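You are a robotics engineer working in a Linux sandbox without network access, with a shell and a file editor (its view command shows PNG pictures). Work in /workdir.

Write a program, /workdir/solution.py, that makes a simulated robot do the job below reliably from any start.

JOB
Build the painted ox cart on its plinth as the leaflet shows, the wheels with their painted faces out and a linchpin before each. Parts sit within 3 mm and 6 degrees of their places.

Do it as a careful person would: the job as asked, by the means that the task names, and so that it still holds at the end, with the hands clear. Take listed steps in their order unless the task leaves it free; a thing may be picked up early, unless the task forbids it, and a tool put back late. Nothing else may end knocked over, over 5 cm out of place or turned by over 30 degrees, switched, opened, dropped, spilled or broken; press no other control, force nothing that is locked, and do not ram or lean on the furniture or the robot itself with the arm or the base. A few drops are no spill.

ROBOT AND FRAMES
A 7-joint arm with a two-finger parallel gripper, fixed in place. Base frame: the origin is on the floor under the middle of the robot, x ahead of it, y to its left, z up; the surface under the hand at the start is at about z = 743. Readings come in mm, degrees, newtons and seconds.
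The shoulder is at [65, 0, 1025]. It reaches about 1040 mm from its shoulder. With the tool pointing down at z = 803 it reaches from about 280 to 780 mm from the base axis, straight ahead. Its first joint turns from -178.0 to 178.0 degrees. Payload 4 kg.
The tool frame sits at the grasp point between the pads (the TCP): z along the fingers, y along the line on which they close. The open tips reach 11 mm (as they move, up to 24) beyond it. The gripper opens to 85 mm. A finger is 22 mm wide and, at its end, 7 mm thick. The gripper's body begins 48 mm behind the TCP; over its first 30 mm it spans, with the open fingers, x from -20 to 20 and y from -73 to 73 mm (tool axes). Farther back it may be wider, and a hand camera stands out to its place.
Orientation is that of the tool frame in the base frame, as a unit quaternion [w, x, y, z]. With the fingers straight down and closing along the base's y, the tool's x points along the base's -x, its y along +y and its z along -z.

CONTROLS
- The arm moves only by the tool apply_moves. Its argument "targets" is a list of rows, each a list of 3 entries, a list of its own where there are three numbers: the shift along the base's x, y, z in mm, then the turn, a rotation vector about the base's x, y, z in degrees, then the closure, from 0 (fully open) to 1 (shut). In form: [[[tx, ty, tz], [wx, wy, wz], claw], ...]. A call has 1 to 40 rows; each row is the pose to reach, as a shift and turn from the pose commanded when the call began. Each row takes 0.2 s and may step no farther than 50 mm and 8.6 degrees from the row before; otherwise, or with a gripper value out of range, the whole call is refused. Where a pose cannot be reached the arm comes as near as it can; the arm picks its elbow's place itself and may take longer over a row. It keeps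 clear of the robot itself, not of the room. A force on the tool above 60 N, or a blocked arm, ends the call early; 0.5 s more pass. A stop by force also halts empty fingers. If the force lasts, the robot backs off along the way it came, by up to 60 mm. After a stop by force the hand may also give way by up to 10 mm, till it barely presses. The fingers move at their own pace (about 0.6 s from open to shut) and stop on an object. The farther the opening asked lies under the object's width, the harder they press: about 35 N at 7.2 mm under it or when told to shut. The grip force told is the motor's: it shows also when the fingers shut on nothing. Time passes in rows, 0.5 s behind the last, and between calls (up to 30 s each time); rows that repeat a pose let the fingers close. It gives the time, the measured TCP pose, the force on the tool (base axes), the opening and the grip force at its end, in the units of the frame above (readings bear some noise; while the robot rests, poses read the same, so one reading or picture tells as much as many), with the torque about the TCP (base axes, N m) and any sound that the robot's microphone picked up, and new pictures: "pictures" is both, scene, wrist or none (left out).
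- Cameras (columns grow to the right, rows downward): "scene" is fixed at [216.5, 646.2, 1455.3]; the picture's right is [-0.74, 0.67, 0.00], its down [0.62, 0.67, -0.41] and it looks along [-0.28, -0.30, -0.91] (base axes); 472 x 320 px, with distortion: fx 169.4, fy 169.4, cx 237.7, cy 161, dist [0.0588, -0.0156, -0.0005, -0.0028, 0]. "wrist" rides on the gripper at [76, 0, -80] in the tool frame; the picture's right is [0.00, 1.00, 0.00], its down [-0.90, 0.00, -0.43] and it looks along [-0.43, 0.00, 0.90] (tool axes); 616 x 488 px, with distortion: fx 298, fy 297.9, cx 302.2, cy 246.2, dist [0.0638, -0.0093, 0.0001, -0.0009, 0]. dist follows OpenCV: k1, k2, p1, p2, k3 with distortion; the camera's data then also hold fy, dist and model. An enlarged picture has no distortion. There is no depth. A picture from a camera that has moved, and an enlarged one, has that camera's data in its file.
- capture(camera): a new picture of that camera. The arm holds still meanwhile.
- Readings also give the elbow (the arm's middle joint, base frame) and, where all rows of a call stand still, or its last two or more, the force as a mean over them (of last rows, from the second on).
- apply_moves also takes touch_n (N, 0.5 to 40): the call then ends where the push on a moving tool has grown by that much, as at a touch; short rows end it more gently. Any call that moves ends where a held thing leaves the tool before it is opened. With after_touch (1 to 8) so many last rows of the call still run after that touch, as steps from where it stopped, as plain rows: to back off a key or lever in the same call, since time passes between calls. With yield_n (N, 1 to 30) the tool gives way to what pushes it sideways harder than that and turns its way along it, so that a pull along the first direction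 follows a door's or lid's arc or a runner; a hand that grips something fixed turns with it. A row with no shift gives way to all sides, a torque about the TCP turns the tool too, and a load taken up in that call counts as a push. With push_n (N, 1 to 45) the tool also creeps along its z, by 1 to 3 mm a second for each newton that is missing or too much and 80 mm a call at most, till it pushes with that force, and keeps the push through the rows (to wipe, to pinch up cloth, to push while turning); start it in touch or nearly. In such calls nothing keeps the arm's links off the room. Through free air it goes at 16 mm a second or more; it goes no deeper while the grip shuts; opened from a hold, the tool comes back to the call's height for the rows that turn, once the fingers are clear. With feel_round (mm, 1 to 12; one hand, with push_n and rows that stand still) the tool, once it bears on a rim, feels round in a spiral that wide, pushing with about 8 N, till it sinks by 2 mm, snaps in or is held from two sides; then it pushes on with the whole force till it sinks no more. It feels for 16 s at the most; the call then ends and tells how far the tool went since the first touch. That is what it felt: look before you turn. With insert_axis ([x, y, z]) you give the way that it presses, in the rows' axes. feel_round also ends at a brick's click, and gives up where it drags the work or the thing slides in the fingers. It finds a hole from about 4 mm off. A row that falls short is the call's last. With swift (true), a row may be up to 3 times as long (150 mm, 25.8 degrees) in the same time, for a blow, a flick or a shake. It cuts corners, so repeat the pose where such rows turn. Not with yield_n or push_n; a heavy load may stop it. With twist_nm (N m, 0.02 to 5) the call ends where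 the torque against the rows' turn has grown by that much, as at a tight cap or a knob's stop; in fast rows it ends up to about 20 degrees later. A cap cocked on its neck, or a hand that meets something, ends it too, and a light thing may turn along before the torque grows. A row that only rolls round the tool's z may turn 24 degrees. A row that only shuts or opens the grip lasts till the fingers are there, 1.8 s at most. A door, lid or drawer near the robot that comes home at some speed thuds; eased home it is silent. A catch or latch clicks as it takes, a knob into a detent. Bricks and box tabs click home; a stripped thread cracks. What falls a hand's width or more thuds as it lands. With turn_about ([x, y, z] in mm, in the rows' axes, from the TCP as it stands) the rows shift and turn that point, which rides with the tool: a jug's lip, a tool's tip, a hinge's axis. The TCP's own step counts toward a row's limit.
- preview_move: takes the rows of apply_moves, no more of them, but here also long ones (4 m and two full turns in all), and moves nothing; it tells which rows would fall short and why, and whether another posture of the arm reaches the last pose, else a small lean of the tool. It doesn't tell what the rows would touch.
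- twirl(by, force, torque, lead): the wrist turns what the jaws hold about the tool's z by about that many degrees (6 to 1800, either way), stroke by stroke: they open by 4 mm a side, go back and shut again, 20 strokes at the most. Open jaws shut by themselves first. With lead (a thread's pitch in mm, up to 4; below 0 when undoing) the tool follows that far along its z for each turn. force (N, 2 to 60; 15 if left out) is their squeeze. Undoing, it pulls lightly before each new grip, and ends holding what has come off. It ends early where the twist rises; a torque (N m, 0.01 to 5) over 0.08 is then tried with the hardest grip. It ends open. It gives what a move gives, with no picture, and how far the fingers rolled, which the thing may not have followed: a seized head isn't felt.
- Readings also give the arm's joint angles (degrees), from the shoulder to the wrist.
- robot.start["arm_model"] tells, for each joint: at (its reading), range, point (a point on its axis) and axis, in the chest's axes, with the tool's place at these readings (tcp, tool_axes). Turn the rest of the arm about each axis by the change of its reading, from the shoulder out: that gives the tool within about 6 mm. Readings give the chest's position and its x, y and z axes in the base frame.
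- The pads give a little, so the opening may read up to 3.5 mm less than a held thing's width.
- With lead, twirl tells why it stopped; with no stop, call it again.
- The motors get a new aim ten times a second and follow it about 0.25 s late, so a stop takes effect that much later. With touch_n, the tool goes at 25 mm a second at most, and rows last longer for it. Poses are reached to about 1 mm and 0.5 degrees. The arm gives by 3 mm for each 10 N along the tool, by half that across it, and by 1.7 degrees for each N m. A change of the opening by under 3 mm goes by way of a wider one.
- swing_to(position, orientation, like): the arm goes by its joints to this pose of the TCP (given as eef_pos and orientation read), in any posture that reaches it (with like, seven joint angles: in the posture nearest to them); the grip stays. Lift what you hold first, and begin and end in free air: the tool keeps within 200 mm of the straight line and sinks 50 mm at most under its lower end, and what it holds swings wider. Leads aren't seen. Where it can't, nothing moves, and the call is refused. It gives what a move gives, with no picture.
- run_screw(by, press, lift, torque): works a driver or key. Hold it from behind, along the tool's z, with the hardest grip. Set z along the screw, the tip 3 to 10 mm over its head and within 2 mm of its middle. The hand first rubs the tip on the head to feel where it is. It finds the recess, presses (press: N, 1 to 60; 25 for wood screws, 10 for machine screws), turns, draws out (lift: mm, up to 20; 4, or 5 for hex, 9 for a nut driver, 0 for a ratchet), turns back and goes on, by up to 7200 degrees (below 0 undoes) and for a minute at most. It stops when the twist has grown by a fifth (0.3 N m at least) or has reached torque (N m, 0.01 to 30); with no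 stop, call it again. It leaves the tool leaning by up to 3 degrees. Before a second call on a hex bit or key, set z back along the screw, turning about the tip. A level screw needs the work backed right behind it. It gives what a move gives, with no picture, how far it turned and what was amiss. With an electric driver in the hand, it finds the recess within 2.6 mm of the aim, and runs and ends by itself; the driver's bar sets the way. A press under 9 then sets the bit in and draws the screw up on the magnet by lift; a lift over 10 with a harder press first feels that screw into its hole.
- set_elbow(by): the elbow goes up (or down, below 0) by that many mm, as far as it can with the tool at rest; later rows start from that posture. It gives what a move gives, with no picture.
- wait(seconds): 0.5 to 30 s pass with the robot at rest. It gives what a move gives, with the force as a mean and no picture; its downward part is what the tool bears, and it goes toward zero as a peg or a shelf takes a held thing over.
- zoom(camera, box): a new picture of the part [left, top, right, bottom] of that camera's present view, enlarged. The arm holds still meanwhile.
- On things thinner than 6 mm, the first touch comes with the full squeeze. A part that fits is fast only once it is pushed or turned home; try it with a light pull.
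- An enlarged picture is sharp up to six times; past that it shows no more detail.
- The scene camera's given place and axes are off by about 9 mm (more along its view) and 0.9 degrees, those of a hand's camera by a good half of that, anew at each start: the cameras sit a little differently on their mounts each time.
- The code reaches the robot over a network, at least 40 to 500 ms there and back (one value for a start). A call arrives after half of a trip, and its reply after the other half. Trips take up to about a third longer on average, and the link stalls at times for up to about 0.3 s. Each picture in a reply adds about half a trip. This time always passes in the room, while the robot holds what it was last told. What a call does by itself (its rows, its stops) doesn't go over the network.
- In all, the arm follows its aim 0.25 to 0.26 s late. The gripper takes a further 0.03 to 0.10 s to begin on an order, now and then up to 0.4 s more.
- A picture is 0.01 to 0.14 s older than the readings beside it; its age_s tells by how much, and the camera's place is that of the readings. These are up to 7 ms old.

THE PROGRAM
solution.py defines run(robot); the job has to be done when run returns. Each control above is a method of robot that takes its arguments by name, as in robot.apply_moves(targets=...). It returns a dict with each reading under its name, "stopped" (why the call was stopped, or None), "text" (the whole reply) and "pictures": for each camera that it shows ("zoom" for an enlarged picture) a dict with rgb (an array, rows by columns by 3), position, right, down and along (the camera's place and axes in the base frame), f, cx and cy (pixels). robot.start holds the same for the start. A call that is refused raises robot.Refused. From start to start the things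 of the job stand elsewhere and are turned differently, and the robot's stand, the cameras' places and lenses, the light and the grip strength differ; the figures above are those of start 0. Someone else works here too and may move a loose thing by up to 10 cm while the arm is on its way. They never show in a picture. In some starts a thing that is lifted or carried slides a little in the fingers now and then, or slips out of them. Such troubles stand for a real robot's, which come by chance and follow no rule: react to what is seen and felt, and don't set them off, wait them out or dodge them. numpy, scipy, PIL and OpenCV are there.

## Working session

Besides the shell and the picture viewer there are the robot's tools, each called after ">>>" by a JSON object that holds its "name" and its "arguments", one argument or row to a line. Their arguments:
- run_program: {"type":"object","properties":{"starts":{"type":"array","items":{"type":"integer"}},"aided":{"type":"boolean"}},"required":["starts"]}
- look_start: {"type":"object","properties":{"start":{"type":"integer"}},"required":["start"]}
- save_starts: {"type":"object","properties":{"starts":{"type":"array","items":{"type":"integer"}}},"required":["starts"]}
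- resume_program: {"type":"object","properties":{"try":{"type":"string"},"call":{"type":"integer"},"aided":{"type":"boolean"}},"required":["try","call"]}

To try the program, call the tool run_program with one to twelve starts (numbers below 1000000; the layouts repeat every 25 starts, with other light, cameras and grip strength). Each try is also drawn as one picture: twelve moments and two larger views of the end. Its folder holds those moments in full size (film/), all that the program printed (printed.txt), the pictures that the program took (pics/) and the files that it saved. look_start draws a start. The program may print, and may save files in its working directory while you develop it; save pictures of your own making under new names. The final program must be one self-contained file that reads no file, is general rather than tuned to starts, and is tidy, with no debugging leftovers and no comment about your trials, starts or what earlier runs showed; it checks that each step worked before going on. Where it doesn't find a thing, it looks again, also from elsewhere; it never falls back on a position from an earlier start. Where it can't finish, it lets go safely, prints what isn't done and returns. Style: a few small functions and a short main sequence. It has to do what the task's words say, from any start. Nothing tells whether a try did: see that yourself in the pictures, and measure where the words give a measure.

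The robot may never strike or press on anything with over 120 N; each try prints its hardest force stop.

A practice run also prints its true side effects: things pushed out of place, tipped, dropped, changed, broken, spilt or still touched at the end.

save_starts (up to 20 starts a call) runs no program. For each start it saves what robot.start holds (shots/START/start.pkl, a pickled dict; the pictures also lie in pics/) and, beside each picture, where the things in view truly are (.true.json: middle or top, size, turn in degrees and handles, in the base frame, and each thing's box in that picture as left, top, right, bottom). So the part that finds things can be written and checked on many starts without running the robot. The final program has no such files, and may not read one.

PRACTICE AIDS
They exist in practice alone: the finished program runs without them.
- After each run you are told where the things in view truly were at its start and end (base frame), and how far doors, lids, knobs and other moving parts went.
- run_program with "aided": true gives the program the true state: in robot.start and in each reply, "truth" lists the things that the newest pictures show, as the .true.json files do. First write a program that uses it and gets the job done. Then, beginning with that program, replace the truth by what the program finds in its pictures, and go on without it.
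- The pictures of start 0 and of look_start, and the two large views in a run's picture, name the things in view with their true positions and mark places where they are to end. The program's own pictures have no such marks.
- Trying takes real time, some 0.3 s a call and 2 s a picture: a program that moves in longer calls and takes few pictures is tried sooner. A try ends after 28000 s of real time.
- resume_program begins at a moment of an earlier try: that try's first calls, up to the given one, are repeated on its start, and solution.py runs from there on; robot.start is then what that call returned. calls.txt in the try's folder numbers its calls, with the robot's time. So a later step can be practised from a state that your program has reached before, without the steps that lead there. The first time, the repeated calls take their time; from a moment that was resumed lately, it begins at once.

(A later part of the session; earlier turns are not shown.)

View /workdir/tmp/sc.png

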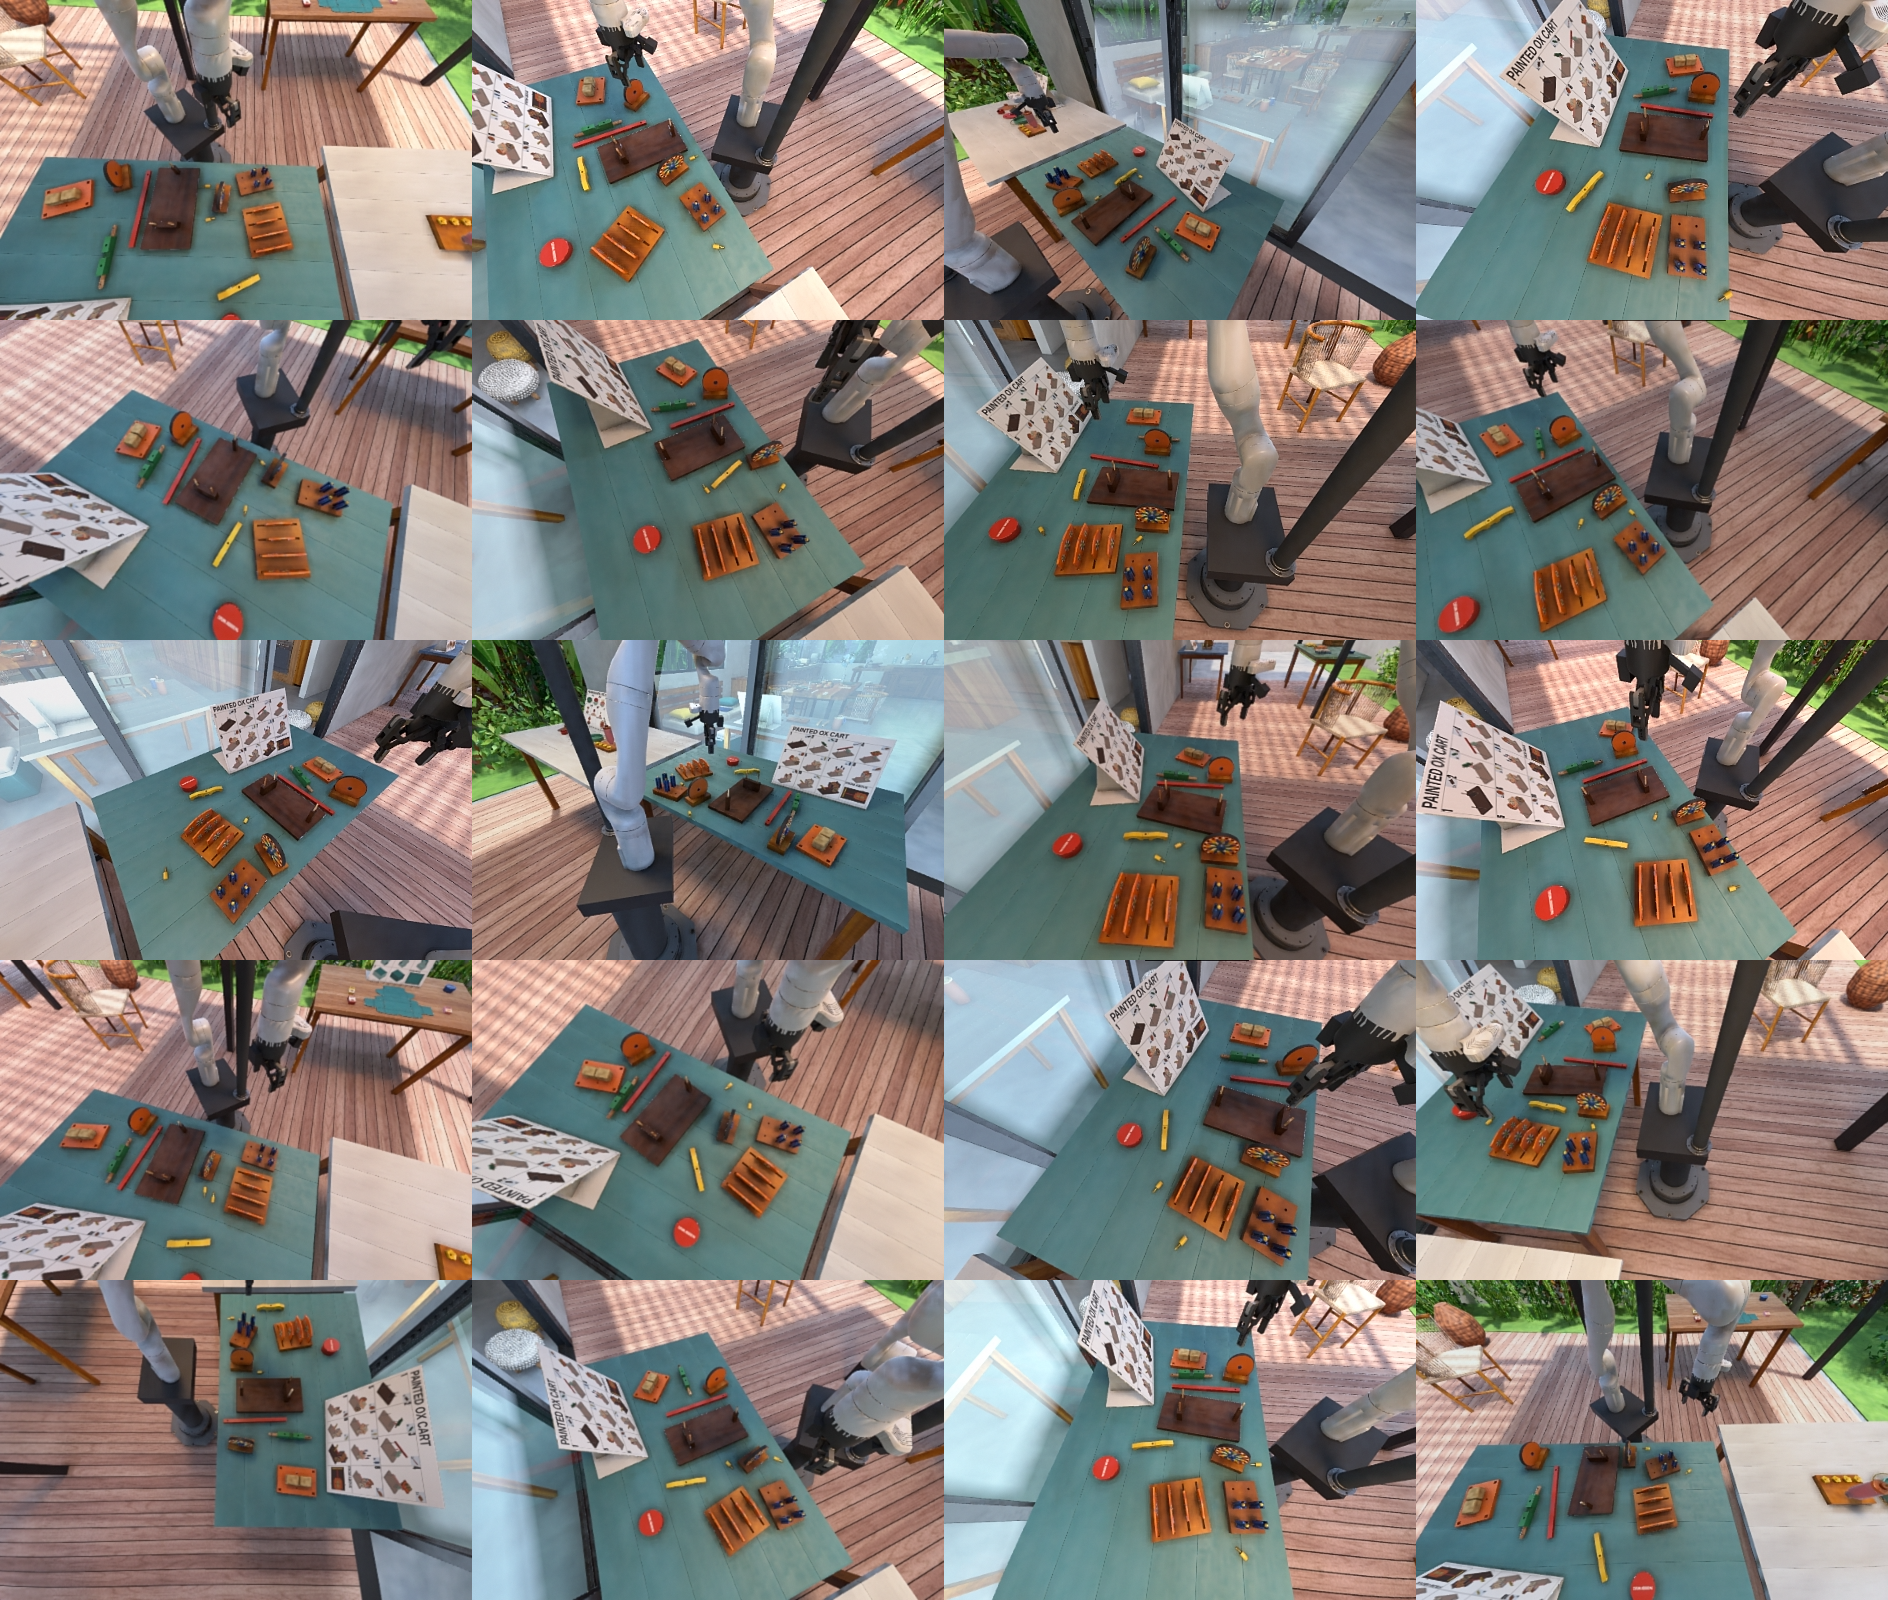

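View /workdir/tmp/wr.png

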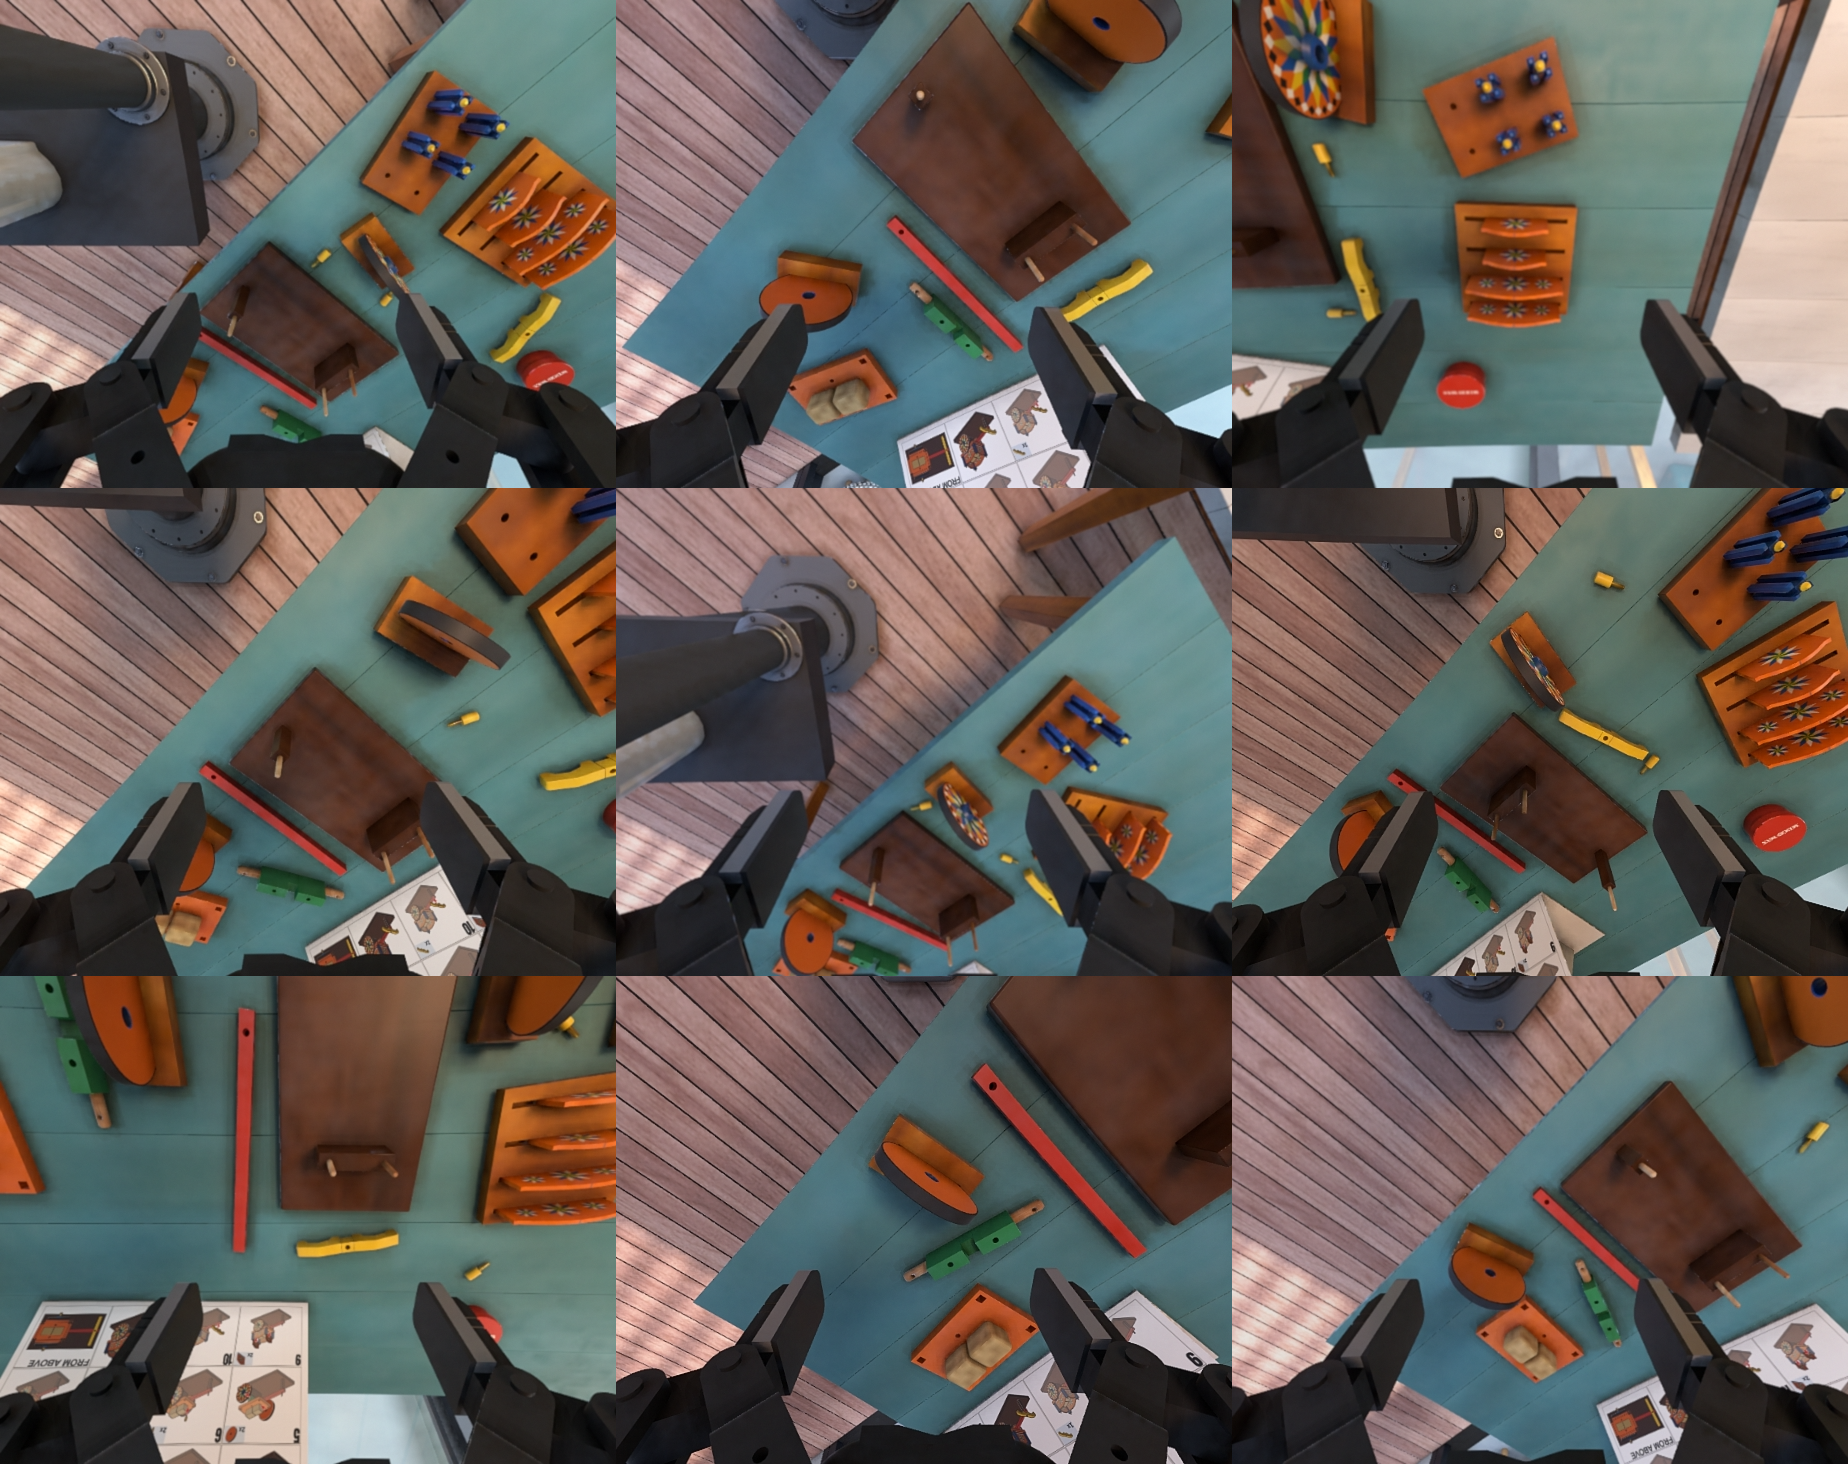

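```bash
cd /workdir; cat > tab.py <<'E'
import json,sys,numpy as np
for i in map(int,sys.argv[1:]):
    T={}
    for c in('scene','wrist'):
        for t in json.load(open(f'shots/{i}/pics/000_{c}.true.json'))['things']:
            T[(t['name'],tuple(t['centre']))]=t
    print('---',i)
    for k,t in sorted(T.items()):
        print(' ',t['name'],t['centre'],t['size'],t['yaw'],t['tilt'],t['foot_top_z'],'r=%d'%np.hypot(*t['centre'][:2]),{k:v for k,v in t.items() if k not in('name','centre','size','yaw','tilt','foot_top_z','box')} or '')
E
python3 tab.py 1 2 5 6 9 16
```

```text
--- 1
  cart axle [650.0, 248.0, 760.0] [192.0, 20.0, 34.0] 43.0 0 [743.0, 777.0] r=695 
  cart bed [796.0, 61.0, 768.0] [112.0, 160.0, 50.0] 26.0 0 [743.0, 793.0] r=798 
  cart plinth [430.0, 288.0, 805.0] [176.0, 315.0, 123.0] -45.0 0 [743.0, 866.0] r=517 
  cart pole [589.0, 256.0, 750.0] [16.0, 295.0, 14.0] -48.0 0 [743.0, 757.0] r=642 
  cart wheel [276.0, 351.0, 804.0] [110.0, 110.0, 18.0] 149.0 90 [749.0, 859.0] r=446 
  cart wheel [573.0, 52.0, 804.0] [110.0, 110.0, 18.0] 169.0 90 [749.0, 859.0] r=575 
  grooved stake [76.0, 453.0, 796.0] [18.0, 18.0, 84.0] -35.0 0 [754.0, 838.0] r=459 
  grooved stake [104.0, 492.0, 796.0] [18.0, 18.0, 84.0] -35.0 0 [754.0, 838.0] r=502 
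  grooved stake [116.0, 425.0, 796.0] [18.0, 18.0, 84.0] -35.0 0 [754.0, 838.0] r=440 
  grooved stake [143.0, 465.0, 796.0] [18.0, 18.0, 84.0] -35.0 0 [754.0, 838.0] r=486 
  linchpin [39.0, 556.0, 749.0] [12.0, 12.0, 38.0] 99.0 90 [743.0, 755.0] r=557 
  linchpin [221.0, 263.0, 749.0] [12.0, 12.0, 38.0] 134.0 90 [743.0, 755.0] r=343 
  long cart board [326.0, 640.0, 778.0] [128.0, 5.0, 61.0] -15.0 0 [748.0, 809.0] r=718 
  long cart board [338.0, 683.0, 778.0] [128.0, 5.0, 61.0] -15.0 0 [748.0, 809.0] r=762 
  short cart board [304.0, 555.0, 778.0] [80.0, 5.0, 61.0] -15.0 0 [748.0, 809.0] r=632 
  short cart board [315.0, 598.0, 778.0] [80.0, 5.0, 61.0] -15.0 0 [748.0, 809.0] r=675 
--- 2
  cart axle [490.0, -371.0, 760.0] [192.0, 20.0, 34.0] -95.0 0 [743.0, 777.0] r=614 
  cart bed [601.0, -421.0, 768.0] [112.0, 160.0, 50.0] -170.0 0 [743.0, 793.0] r=733 
  cart plinth [455.0, -60.0, 805.0] [176.0, 315.0, 123.0] -88.0 0 [743.0, 866.0] r=458 
  cart pole [522.0, -226.0, 750.0] [16.0, 295.0, 14.0] -94.0 0 [743.0, 757.0] r=568 
  cart wheel [339.0, 110.0, 804.0] [110.0, 110.0, 18.0] 78.0 90 [749.0, 859.0] r=356 
  cart wheel [380.0, -336.0, 804.0] [110.0, 110.0, 18.0] 107.0 90 [749.0, 859.0] r=507 
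  grooved stake [348.0, 312.0, 796.0] [18.0, 18.0, 84.0] -71.0 0 [754.0, 838.0] r=467 
  grooved stake [363.0, 266.0, 796.0] [18.0, 18.0, 84.0] -71.0 0 [754.0, 838.0] r=450 
  grooved stake [393.0, 328.0, 796.0] [18.0, 18.0, 84.0] -71.0 0 [754.0, 838.0] r=511 
  grooved stake [409.0, 282.0, 796.0] [18.0, 18.0, 84.0] -71.0 0 [754.0, 838.0] r=496 
  linchpin [442.0, 60.0, 749.0] [12.0, 12.0, 38.0] -81.0 90 [743.0, 755.0] r=446 
  linchpin [667.0, 20.0, 749.0] [12.0, 12.0, 38.0] -1.0 90 [743.0, 755.0] r=667 
  long cart board [599.0, 283.0, 778.0] [128.0, 5.0, 61.0] -92.0 0 [748.0, 809.0] r=662 
  long cart board [643.0, 282.0, 778.0] [128.0, 5.0, 61.0] -92.0 0 [748.0, 809.0] r=702 
  short cart board [511.0, 285.0, 778.0] [80.0, 5.0, 61.0] -92.0 0 [748.0, 809.0] r=585 
  short cart board [555.0, 284.0, 778.0] [80.0, 5.0, 61.0] -92.0 0 [748.0, 809.0] r=623 
--- 5
  cart axle [719.0, 187.0, 760.0] [192.0, 20.0, 34.0] 30.0 0 [743.0, 777.0] r=742 
  cart bed [787.0, -13.0, 768.0] [112.0, 160.0, 50.0] -109.0 0 [743.0, 793.0] r=787 
  cart plinth [546.0, 332.0, 805.0] [176.0, 315.0, 123.0] 136.0 0 [743.0, 866.0] r=639 
  cart pole [584.0, 186.0, 750.0] [16.0, 295.0, 14.0] -47.0 0 [743.0, 757.0] r=612 
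  cart wheel [299.0, 314.0, 804.0] [110.0, 110.0, 18.0] 126.0 90 [749.0, 859.0] r=433 
  cart wheel [576.0, 46.0, 804.0] [110.0, 110.0, 18.0] 110.0 90 [749.0, 859.0] r=577 
  grooved stake [151.0, 563.0, 796.0] [18.0, 18.0, 84.0] -43.0 0 [754.0, 838.0] r=582 
  grooved stake [183.0, 598.0, 796.0] [18.0, 18.0, 84.0] -43.0 0 [754.0, 838.0] r=625 
  grooved stake [186.0, 531.0, 796.0] [18.0, 18.0, 84.0] -43.0 0 [754.0, 838.0] r=562 
  grooved stake [219.0, 566.0, 796.0] [18.0, 18.0, 84.0] -43.0 0 [754.0, 838.0] r=606 
  linchpin [209.0, 403.0, 749.0] [12.0, 12.0, 38.0] -19.0 90 [743.0, 755.0] r=453 
  linchpin [466.0, 491.0, 749.0] [12.0, 12.0, 38.0] -123.0 90 [743.0, 755.0] r=676 
  long cart board [368.0, 659.0, 778.0] [128.0, 5.0, 61.0] -56.0 0 [748.0, 809.0] r=754 
  long cart board [404.0, 684.0, 778.0] [128.0, 5.0, 61.0] -56.0 0 [748.0, 809.0] r=794 
  short cart board [295.0, 609.0, 778.0] [80.0, 5.0, 61.0] -56.0 0 [748.0, 809.0] r=676 
  short cart board [331.0, 634.0, 778.0] [80.0, 5.0, 61.0] -56.0 0 [748.0, 809.0] r=715 
--- 6
  cart axle [395.0, -372.0, 760.0] [192.0, 20.0, 34.0] 179.0 0 [743.0, 777.0] r=542 
  cart bed [493.0, -536.0, 768.0] [112.0, 160.0, 50.0] -90.0 0 [743.0, 793.0] r=728 
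  cart plinth [441.0, -75.0, 805.0] [176.0, 315.0, 123.0] -91.0 0 [743.0, 866.0] r=447 
  cart pole [519.0, -212.0, 750.0] [16.0, 295.0, 14.0] -97.0 0 [743.0, 757.0] r=560 
  cart wheel [350.0, 78.0, 804.0] [110.0, 110.0, 18.0] 90.0 90 [749.0, 859.0] r=358 
  cart wheel [388.0, -303.0, 804.0] [110.0, 110.0, 18.0] 89.0 90 [749.0, 859.0] r=492 
  grooved stake [324.0, 303.0, 796.0] [18.0, 18.0, 84.0] -81.0 0 [754.0, 838.0] r=443 
  grooved stake [332.0, 256.0, 796.0] [18.0, 18.0, 84.0] -81.0 0 [754.0, 838.0] r=419 
  grooved stake [372.0, 311.0, 796.0] [18.0, 18.0, 84.0] -81.0 0 [754.0, 838.0] r=484 
  grooved stake [379.0, 263.0, 796.0] [18.0, 18.0, 84.0] -81.0 0 [754.0, 838.0] r=461 
  linchpin [392.0, 141.0, 749.0] [12.0, 12.0, 38.0] -35.0 90 [743.0, 755.0] r=416 
  linchpin [703.0, 131.0, 749.0] [12.0, 12.0, 38.0] 47.0 90 [743.0, 755.0] r=715 
  long cart board [548.0, 181.0, 778.0] [128.0, 5.0, 61.0] -83.0 0 [748.0, 809.0] r=577 
  long cart board [591.0, 186.0, 778.0] [128.0, 5.0, 61.0] -83.0 0 [748.0, 809.0] r=619 
  short cart board [460.0, 171.0, 778.0] [80.0, 5.0, 61.0] -83.0 0 [748.0, 809.0] r=490 
  short cart board [504.0, 176.0, 778.0] [80.0, 5.0, 61.0] -83.0 0 [748.0, 809.0] r=533 
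--- 9
  cart axle [716.0, 197.0, 760.0] [192.0, 20.0, 34.0] 55.0 0 [743.0, 777.0] r=742 
  cart bed [691.0, -35.0, 768.0] [112.0, 160.0, 50.0] -53.0 0 [743.0, 793.0] r=691 
  cart plinth [496.0, 285.0, 805.0] [176.0, 315.0, 123.0] -46.0 0 [743.0, 866.0] r=572 
  cart pole [641.0, 196.0, 750.0] [16.0, 295.0, 14.0] -44.0 0 [743.0, 757.0] r=670 
  cart wheel [286.0, 313.0, 804.0] [110.0, 110.0, 18.0] 123.0 90 [749.0, 859.0] r=423 
  cart wheel [558.0, -5.0, 804.0] [110.0, 110.0, 18.0] 135.0 90 [749.0, 859.0] r=558 
  grooved stake [109.0, 399.0, 796.0] [18.0, 18.0, 84.0] -37.0 0 [754.0, 838.0] r=413 
  grooved stake [138.0, 437.0, 796.0] [18.0, 18.0, 84.0] -37.0 0 [754.0, 838.0] r=458 
  grooved stake [147.0, 370.0, 796.0] [18.0, 18.0, 84.0] -37.0 0 [754.0, 838.0] r=398 
  grooved stake [176.0, 408.0, 796.0] [18.0, 18.0, 84.0] -37.0 0 [754.0, 838.0] r=444 
  linchpin [223.0, 451.0, 749.0] [12.0, 12.0, 38.0] -147.0 90 [743.0, 755.0] r=503 
  linchpin [240.0, 201.0, 749.0] [12.0, 12.0, 38.0] -179.0 90 [743.0, 755.0] r=313 
  long cart board [313.0, 596.0, 778.0] [128.0, 5.0, 61.0] -72.0 0 [748.0, 809.0] r=673 
  long cart board [355.0, 610.0, 778.0] [128.0, 5.0, 61.0] -72.0 0 [748.0, 809.0] r=705 
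  short cart board [230.0, 568.0, 778.0] [80.0, 5.0, 61.0] -72.0 0 [748.0, 809.0] r=612 
  short cart board [271.0, 582.0, 778.0] [80.0, 5.0, 61.0] -72.0 0 [748.0, 809.0] r=642 
--- 16
  cart axle [632.0, -320.0, 760.0] [192.0, 20.0, 34.0] -6.0 0 [743.0, 777.0] r=708 
  cart bed [645.0, -517.0, 768.0] [112.0, 160.0, 50.0] -96.0 0 [743.0, 793.0] r=826 
  cart plinth [545.0, -117.0, 805.0] [176.0, 315.0, 123.0] -90.0 0 [743.0, 866.0] r=557 
  cart pole [475.0, -244.0, 750.0] [16.0, 295.0, 14.0] -88.0 0 [743.0, 757.0] r=534 
  cart wheel [409.0, -364.0, 804.0] [110.0, 110.0, 18.0] 80.0 90 [749.0, 859.0] r=547 
  cart wheel [414.0, 50.0, 804.0] [110.0, 110.0, 18.0] 87.0 90 [749.0, 859.0] r=417 
  grooved stake [404.0, 224.0, 796.0] [18.0, 18.0, 84.0] -115.0 0 [754.0, 838.0] r=461 
  grooved stake [424.0, 267.0, 796.0] [18.0, 18.0, 84.0] -115.0 0 [754.0, 838.0] r=501 
  grooved stake [447.0, 203.0, 796.0] [18.0, 18.0, 84.0] -115.0 0 [754.0, 838.0] r=490 
  grooved stake [468.0, 247.0, 796.0] [18.0, 18.0, 84.0] -115.0 0 [754.0, 838.0] r=529 
  linchpin [357.0, 333.0, 749.0] [12.0, 12.0, 38.0] 91.0 90 [743.0, 755.0] r=488 
  linchpin [513.0, 12.0, 749.0] [12.0, 12.0, 38.0] -88.0 90 [743.0, 755.0] r=513 
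  long cart board [702.0, 225.0, 778.0] [128.0, 5.0, 61.0] -81.0 0 [748.0, 809.0] r=737 
  long cart board [745.0, 232.0, 778.0] [128.0, 5.0, 61.0] -81.0 0 [748.0, 809.0] r=780 
  short cart board [615.0, 210.0, 778.0] [80.0, 5.0, 61.0] -81.0 0 [748.0, 809.0] r=649 
  short cart board [658.0, 217.0, 778.0] [80.0, 5.0, 61.0] -81.0 0 [748.0, 809.0] r=692 
```

>>> {"name": "save_starts", "arguments": {
  "starts": [20,21,22,23,24,25,26,27,28,29,30,31,50,51,75]
}}

```text
shots/20: start.pkl, pics/000_scene.true.json, pics/000_wrist.true.json
shots/21: start.pkl, pics/000_scene.true.json, pics/000_wrist.true.json
shots/22: start.pkl, pics/000_scene.true.json, pics/000_wrist.true.json
shots/23: start.pkl, pics/000_scene.true.json, pics/000_wrist.true.json
shots/24: start.pkl, pics/000_scene.true.json, pics/000_wrist.true.json
shots/25: start.pkl, pics/000_scene.true.json, pics/000_wrist.true.json
shots/26: start.pkl, pics/000_scene.true.json, pics/000_wrist.true.json
shots/27: start.pkl, pics/000_scene.true.json, pics/000_wrist.true.json
shots/28: start.pkl, pics/000_scene.true.json, pics/000_wrist.true.json
shots/29: start.pkl, pics/000_scene.true.json, pics/000_wrist.true.json
shots/30: start.pkl, pics/000_scene.true.json, pics/000_wrist.true.json
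shots/31: start.pkl, pics/000_scene.true.json, pics/000_wrist.true.json
shots/50: start.pkl, pics/000_scene.true.json, pics/000_wrist.true.json
shots/51: start.pkl, pics/000_scene.true.json, pics/000_wrist.true.json
shots/75: start.pkl, pics/000_scene.true.json, pics/000_wrist.true.json
```

```bash
cd /workdir; cat > solution.py <<'E'
import numpy as np
from scipy.spatial.transform import Rotation as Rot
def pose(r):
    q=r['orientation']; return np.array(r['eef_pos'],float), Rot.from_quat([q[1],q[2],q[3],q[0]])
def goto(robot,r,p,R,g=0.0,**k):
    p0,R0=pose(r); d=np.array(p)-p0; w=(R*R0.inv()).as_rotvec(degrees=True)
    n=int(max(np.linalg.norm(d)/40,np.linalg.norm(w)/8,1))+1
    rows=[[list(d*(i/n)),list(w*(i/n)),g] for i in range(1,n+1)]
    r=robot.apply_moves(targets=rows,**k); print(r['text']); return r
def run(robot):
    r=robot.start
    D=Rot.from_quat([0,1,0,0])
    R=Rot.from_euler('y',-45,degrees=True)*D
    r=goto(robot,r,[650,-270,1080],R,pictures='both')
    for b in ([0,0,308,244],[308,0,616,244],[0,150,308,394],[308,150,616,394]):
        z=robot.zoom(camera='wrist',box=b); print(z['text'])
        print({k:(v if k!='rgb' else v.shape) for k,v in z['pictures']['zoom'].items()}, z.keys())
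E
```

```text
(no output)
```

>>> {"name": "run_program", "arguments": {
  "starts": [6],
  "aided": true
}}

```text
start 6: the program ran to its end; ended at 2 s after 5 calls; force stops 0; side effects: none; picture: runs/004_start6/film.png
truly, at the start (base frame, mm): cart plinth middle [441.0, -75.0, 805.0], turned -91.0 degrees; cart axle middle [395.0, -372.0, 760.0], turned 179.0 degrees; cart pole middle [519.0, -212.0, 750.0], turned -97.0 degrees; cart bed middle [493.0, -536.0, 768.0], turned -90.0 degrees; cart wheel middle [350.0, 78.0, 804.0], turned 90.0 degrees; cart wheel middle [388.0, -303.0, 804.0], turned 89.0 degrees; linchpin middle [392.0, 141.0, 749.0], turned -35.0 degrees; linchpin middle [703.0, 131.0, 749.0], turned 47.0 degrees; grooved stake middle [324.0, 303.0, 796.0], turned -81.0 degrees; grooved stake middle [372.0, 311.0, 796.0], turned -81.0 degrees; grooved stake middle [332.0, 256.0, 796.0], turned -81.0 degrees; grooved stake middle [379.0, 263.0, 796.0], turned -81.0 degrees; long cart board middle [548.0, 181.0, 778.0], turned -83.0 degrees; short cart board middle [460.0, 171.0, 778.0], turned -83.0 degrees; long cart board middle [591.0, 186.0, 778.0], turned -83.0 degrees; short cart board middle [504.0, 176.0, 778.0], turned -83.0 degrees
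truly, at the end (base frame, mm): cart plinth middle [441.0, -75.0, 805.0], turned -91.0 degrees; cart axle middle [395.0, -372.0, 760.0], turned 179.0 degrees; cart pole middle [519.0, -212.0, 750.0], turned -97.0 degrees; cart bed middle [493.0, -536.0, 768.0], turned -90.0 degrees; cart wheel middle [350.0, 78.0, 804.0], turned 90.0 degrees; cart wheel middle [388.0, -303.0, 804.0], turned 89.0 degrees; linchpin middle [392.0, 141.0, 749.0], turned -35.0 degrees; linchpin middle [703.0, 131.0, 749.0], turned 47.0 degrees; grooved stake middle [324.0, 303.0, 796.0], turned -81.0 degrees; grooved stake middle [372.0, 311.0, 796.0], turned -81.0 degrees; grooved stake middle [332.0, 256.0, 796.0], turned -81.0 degrees; grooved stake middle [379.0, 263.0, 796.0], turned -81.0 degrees; long cart board middle [548.0, 181.0, 778.0], turned -83.0 degrees; short cart board middle [460.0, 171.0, 778.0], turned -83.0 degrees; long cart board middle [591.0, 186.0, 778.0], turned -83.0 degrees; short cart board middle [504.0, 176.0, 778.0], turned -83.0 degrees
time: 1.8
eef_pos: [650.6, -268.7, 1080.0]
orientation: [0.381, 0.001, 0.925, 0.0]
ft_force: [-0.3, -0.3, 0.1]
ft_torque: [0.02, -0.01, 0.0]
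gripper_width: 85.4
grasp_force: 0.0
joint angles: [-16.8, 24.4, 28.4, 88.5, -57.6, 46.3, -107.5]
elbow: [226.3, -57.1, 1407.1]
joints allow a turn about the tool's z of: [70.0, -360.0]
chest position: [0.1, -0.0, 1025.0]
chest axes: [[1.0, 0.0, 0.0], [0.0, 1.0, 0.0], [0.0, 0.0, 1.0]]
2.07 times; it has an f, cx and cy of its own
{'position': array([ 537.4, -268.2, 1083.8]), 'right': array([0.001 , 1.    , 0.0016]), 'down': array([ 0.3366, -0.0019,  0.9417]), 'along': array([ 9.417e-01, -5.000e-04, -3.366e-01]), 'f': 617.2, 'cx': 598.9, 'cy': 492.0, 'age_s': 0.092, 'rgb': (488, 616, 3)} dict_keys(['stopped', 'text', '2.07 times; it has an f, cx and cy of its own', 'truth', 'pictures'])
2.07 times; it has an f, cx and cy of its own
{'position': array([ 537.4, -268.1, 1083.7]), 'right': array([0.0012, 1.    , 0.0015]), 'down': array([ 0.3359, -0.0019,  0.942 ]), 'along': array([ 9.420e-01, -7.000e-04, -3.359e-01]), 'f': 617.2, 'cx': -7.0, 'cy': 492.0, 'age_s': 0.091, 'rgb': (488, 616, 3)} dict_keys(['stopped', 'text', '2.07 times; it has an f, cx and cy of its own', 'truth', 'pictures'])
2.02 times; it has an f, cx and cy of its own
{'position': array([ 537.4, -268. , 1083.6]), 'right': array([0.0012, 1.    , 0.0015]), 'down': array([ 0.3356, -0.0019,  0.9421]), 'along': array([ 9.421e-01, -7.000e-04, -3.356e-01]), 'f': 602.4, 'cx': 591.8, 'cy': 193.1, 'age_s': 0.091, 'rgb': (488, 616, 3)} dict_keys(['stopped', 'text', '2.02 times; it has an f, cx and cy of its own', 'truth', 'pictures'])
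2.02 times; it has an f, cx and cy of its own
{'position': array([ 537.5, -267.9, 1083.6]), 'right': array([0.0012, 1.    , 0.0015]), 'down': array([ 0.3354, -0.0019,  0.9421]), 'along': array([ 9.421e-01, -6.000e-04, -3.354e-01]), 'f': 602.4, 'cx': 4.7, 'cy': 193.1, 'age_s': 0.091, 'rgb': (488, 616, 3)} dict_keys(['stopped', 'text', '2.02 times; it has an f, cx and cy of its own', 'truth', 'pictures'])
```

```bash
cd /workdir; ls -R runs/004_start6; cat runs/004_start6/calls.txt
```

```text
runs/004_start6:
calls.txt
film
film.png
pics
printed.txt
solution.py

runs/004_start6/film:
00_0s.png
01_0s.png
02_0s.png
03_2s.png
04_2s.png
05_2s.png
06_2s.png
07_2s.png
08_2s.png
09_2s.png
10_2s.png
11_2s.png

runs/004_start6/pics:
000_scene.json
000_scene.png
000_wrist.json
000_wrist.png
001_scene.json
001_scene.png
001_wrist.json
001_wrist.png
002_zoom.json
002_zoom.png
003_zoom.json
003_zoom.png
004_zoom.json
004_zoom.png
005_zoom.json
005_zoom.png
1 1.8 s apply_moves
2 1.9 s zoom
3 2.0 s zoom
4 2.1 s zoom
5 2.2 s zoom
```

View /workdir/runs/004_start6/film.png

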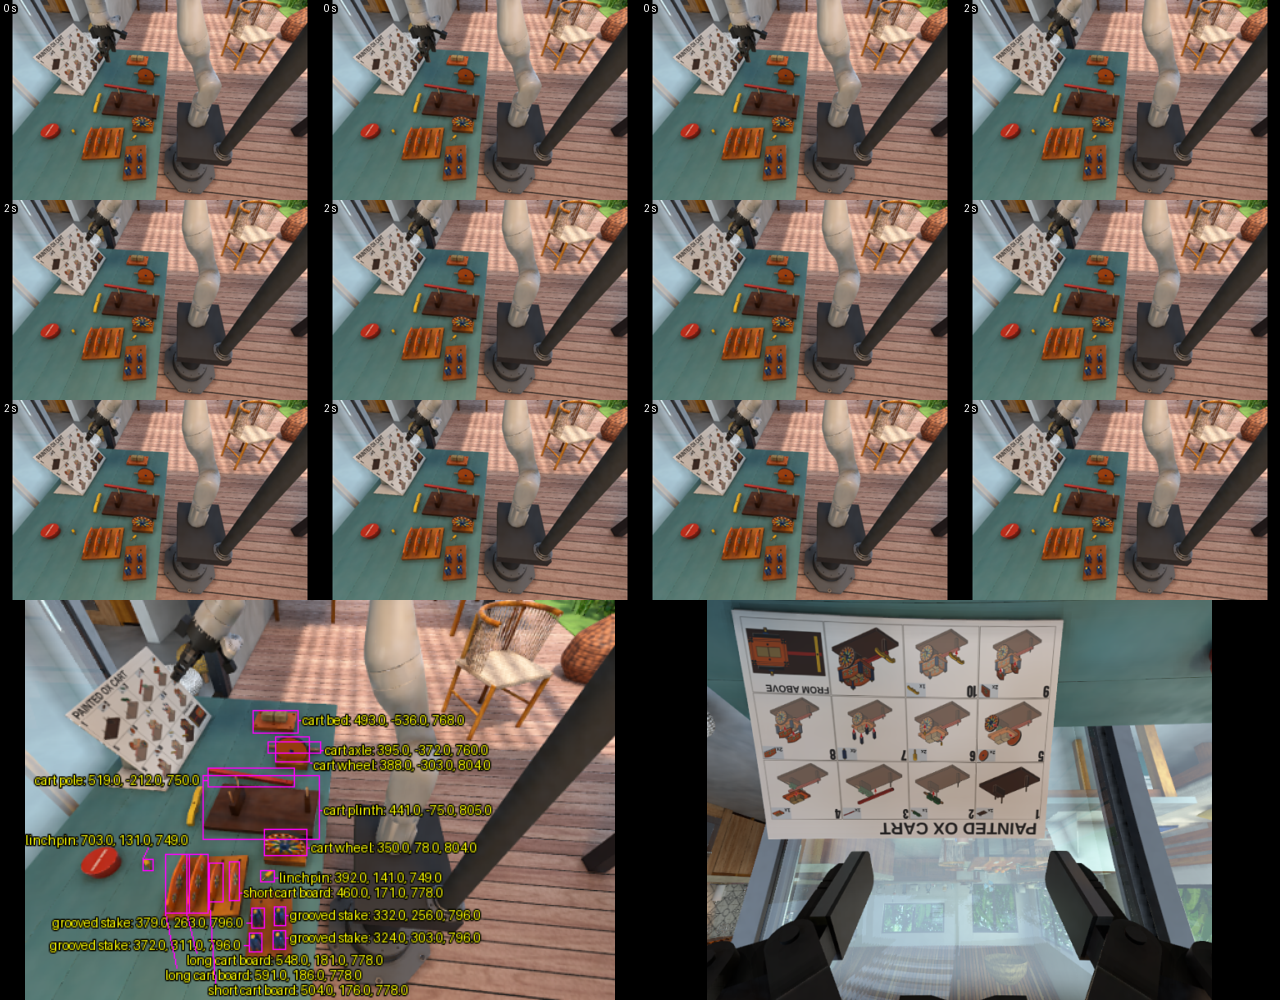

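```bash
cd /workdir; python3 - <<'E'
s=open('solution.py').read()
i=s.index('    for b in')
s=s[:i]+'''    for cy in (228,155,65):
        for cx in (380,290,200,110):
            dx={228:0,155:0,65:0}[cy]
            z=robot.zoom(camera='wrist',box=[cx-63,cy-50,cx+63,cy+50])
'''
open('solution.py','w').write(s)
E
```

```text
(no output)
```

>>> {"name": "run_program", "arguments": {
  "starts": [6],
  "aided": true
}}

```text
start 6: the program ran to its end; ended at 3 s after 13 calls; force stops 0; side effects: none; picture: runs/005_start6/film.png
truly, at the start (base frame, mm): cart plinth middle [441.0, -75.0, 805.0], turned -91.0 degrees; cart axle middle [395.0, -372.0, 760.0], turned 179.0 degrees; cart pole middle [519.0, -212.0, 750.0], turned -97.0 degrees; cart bed middle [493.0, -536.0, 768.0], turned -90.0 degrees; cart wheel middle [350.0, 78.0, 804.0], turned 90.0 degrees; cart wheel middle [388.0, -303.0, 804.0], turned 89.0 degrees; linchpin middle [392.0, 141.0, 749.0], turned -35.0 degrees; linchpin middle [703.0, 131.0, 749.0], turned 47.0 degrees; grooved stake middle [324.0, 303.0, 796.0], turned -81.0 degrees; grooved stake middle [372.0, 311.0, 796.0], turned -81.0 degrees; grooved stake middle [332.0, 256.0, 796.0], turned -81.0 degrees; grooved stake middle [379.0, 263.0, 796.0], turned -81.0 degrees; long cart board middle [548.0, 181.0, 778.0], turned -83.0 degrees; short cart board middle [460.0, 171.0, 778.0], turned -83.0 degrees; long cart board middle [591.0, 186.0, 778.0], turned -83.0 degrees; short cart board middle [504.0, 176.0, 778.0], turned -83.0 degrees
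truly, at the end (base frame, mm): cart plinth middle [441.0, -75.0, 805.0], turned -91.0 degrees; cart axle middle [395.0, -372.0, 760.0], turned 179.0 degrees; cart pole middle [519.0, -212.0, 750.0], turned -97.0 degrees; cart bed middle [493.0, -536.0, 768.0], turned -90.0 degrees; cart wheel middle [350.0, 78.0, 804.0], turned 90.0 degrees; cart wheel middle [388.0, -303.0, 804.0], turned 89.0 degrees; linchpin middle [392.0, 141.0, 749.0], turned -35.0 degrees; linchpin middle [703.0, 131.0, 749.0], turned 47.0 degrees; grooved stake middle [324.0, 303.0, 796.0], turned -81.0 degrees; grooved stake middle [372.0, 311.0, 796.0], turned -81.0 degrees; grooved stake middle [332.0, 256.0, 796.0], turned -81.0 degrees; grooved stake middle [379.0, 263.0, 796.0], turned -81.0 degrees; long cart board middle [548.0, 181.0, 778.0], turned -83.0 degrees; short cart board middle [460.0, 171.0, 778.0], turned -83.0 degrees; long cart board middle [591.0, 186.0, 778.0], turned -83.0 degrees; short cart board middle [504.0, 176.0, 778.0], turned -83.0 degrees
time: 1.8
eef_pos: [650.1, -269.0, 1079.5]
orientation: [0.382, 0.001, 0.924, 0.0]
ft_force: [-0.7, -0.2, 0.0]
ft_torque: [0.02, -0.05, -0.01]
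gripper_width: 85.4
grasp_force: 0.0
joint angles: [-16.9, 24.2, 28.1, 88.8, -57.7, 46.0, -107.3]
elbow: [225.3, -57.1, 1407.1]
joints allow a turn about the tool's z of: [70.0, -360.0]
chest position: [-0.0, -0.0, 1025.0]
chest axes: [[1.0, 0.0, 0.0001], [0.0, 1.0, 0.0], [-0.0001, 0.0, 1.0]]
```

```bash
cd /workdir; python3 - <<'E'
from PIL import Image
import numpy as np
ims=[np.array(Image.open(f'runs/005_start6/pics/{i:03d}_zoom.png').convert('RGB'))[::-1,::-1] for i in range(2,14)]
Image.fromarray(np.vstack([np.hstack(ims[r*3:r*3+3]) for r in range(2)])).save('tmp/l1.png')
Image.fromarray(np.vstack([np.hstack(ims[r*3:r*3+3]) for r in range(2,4)])).save('tmp/l2.png')
E
```

```text
(no output)
```

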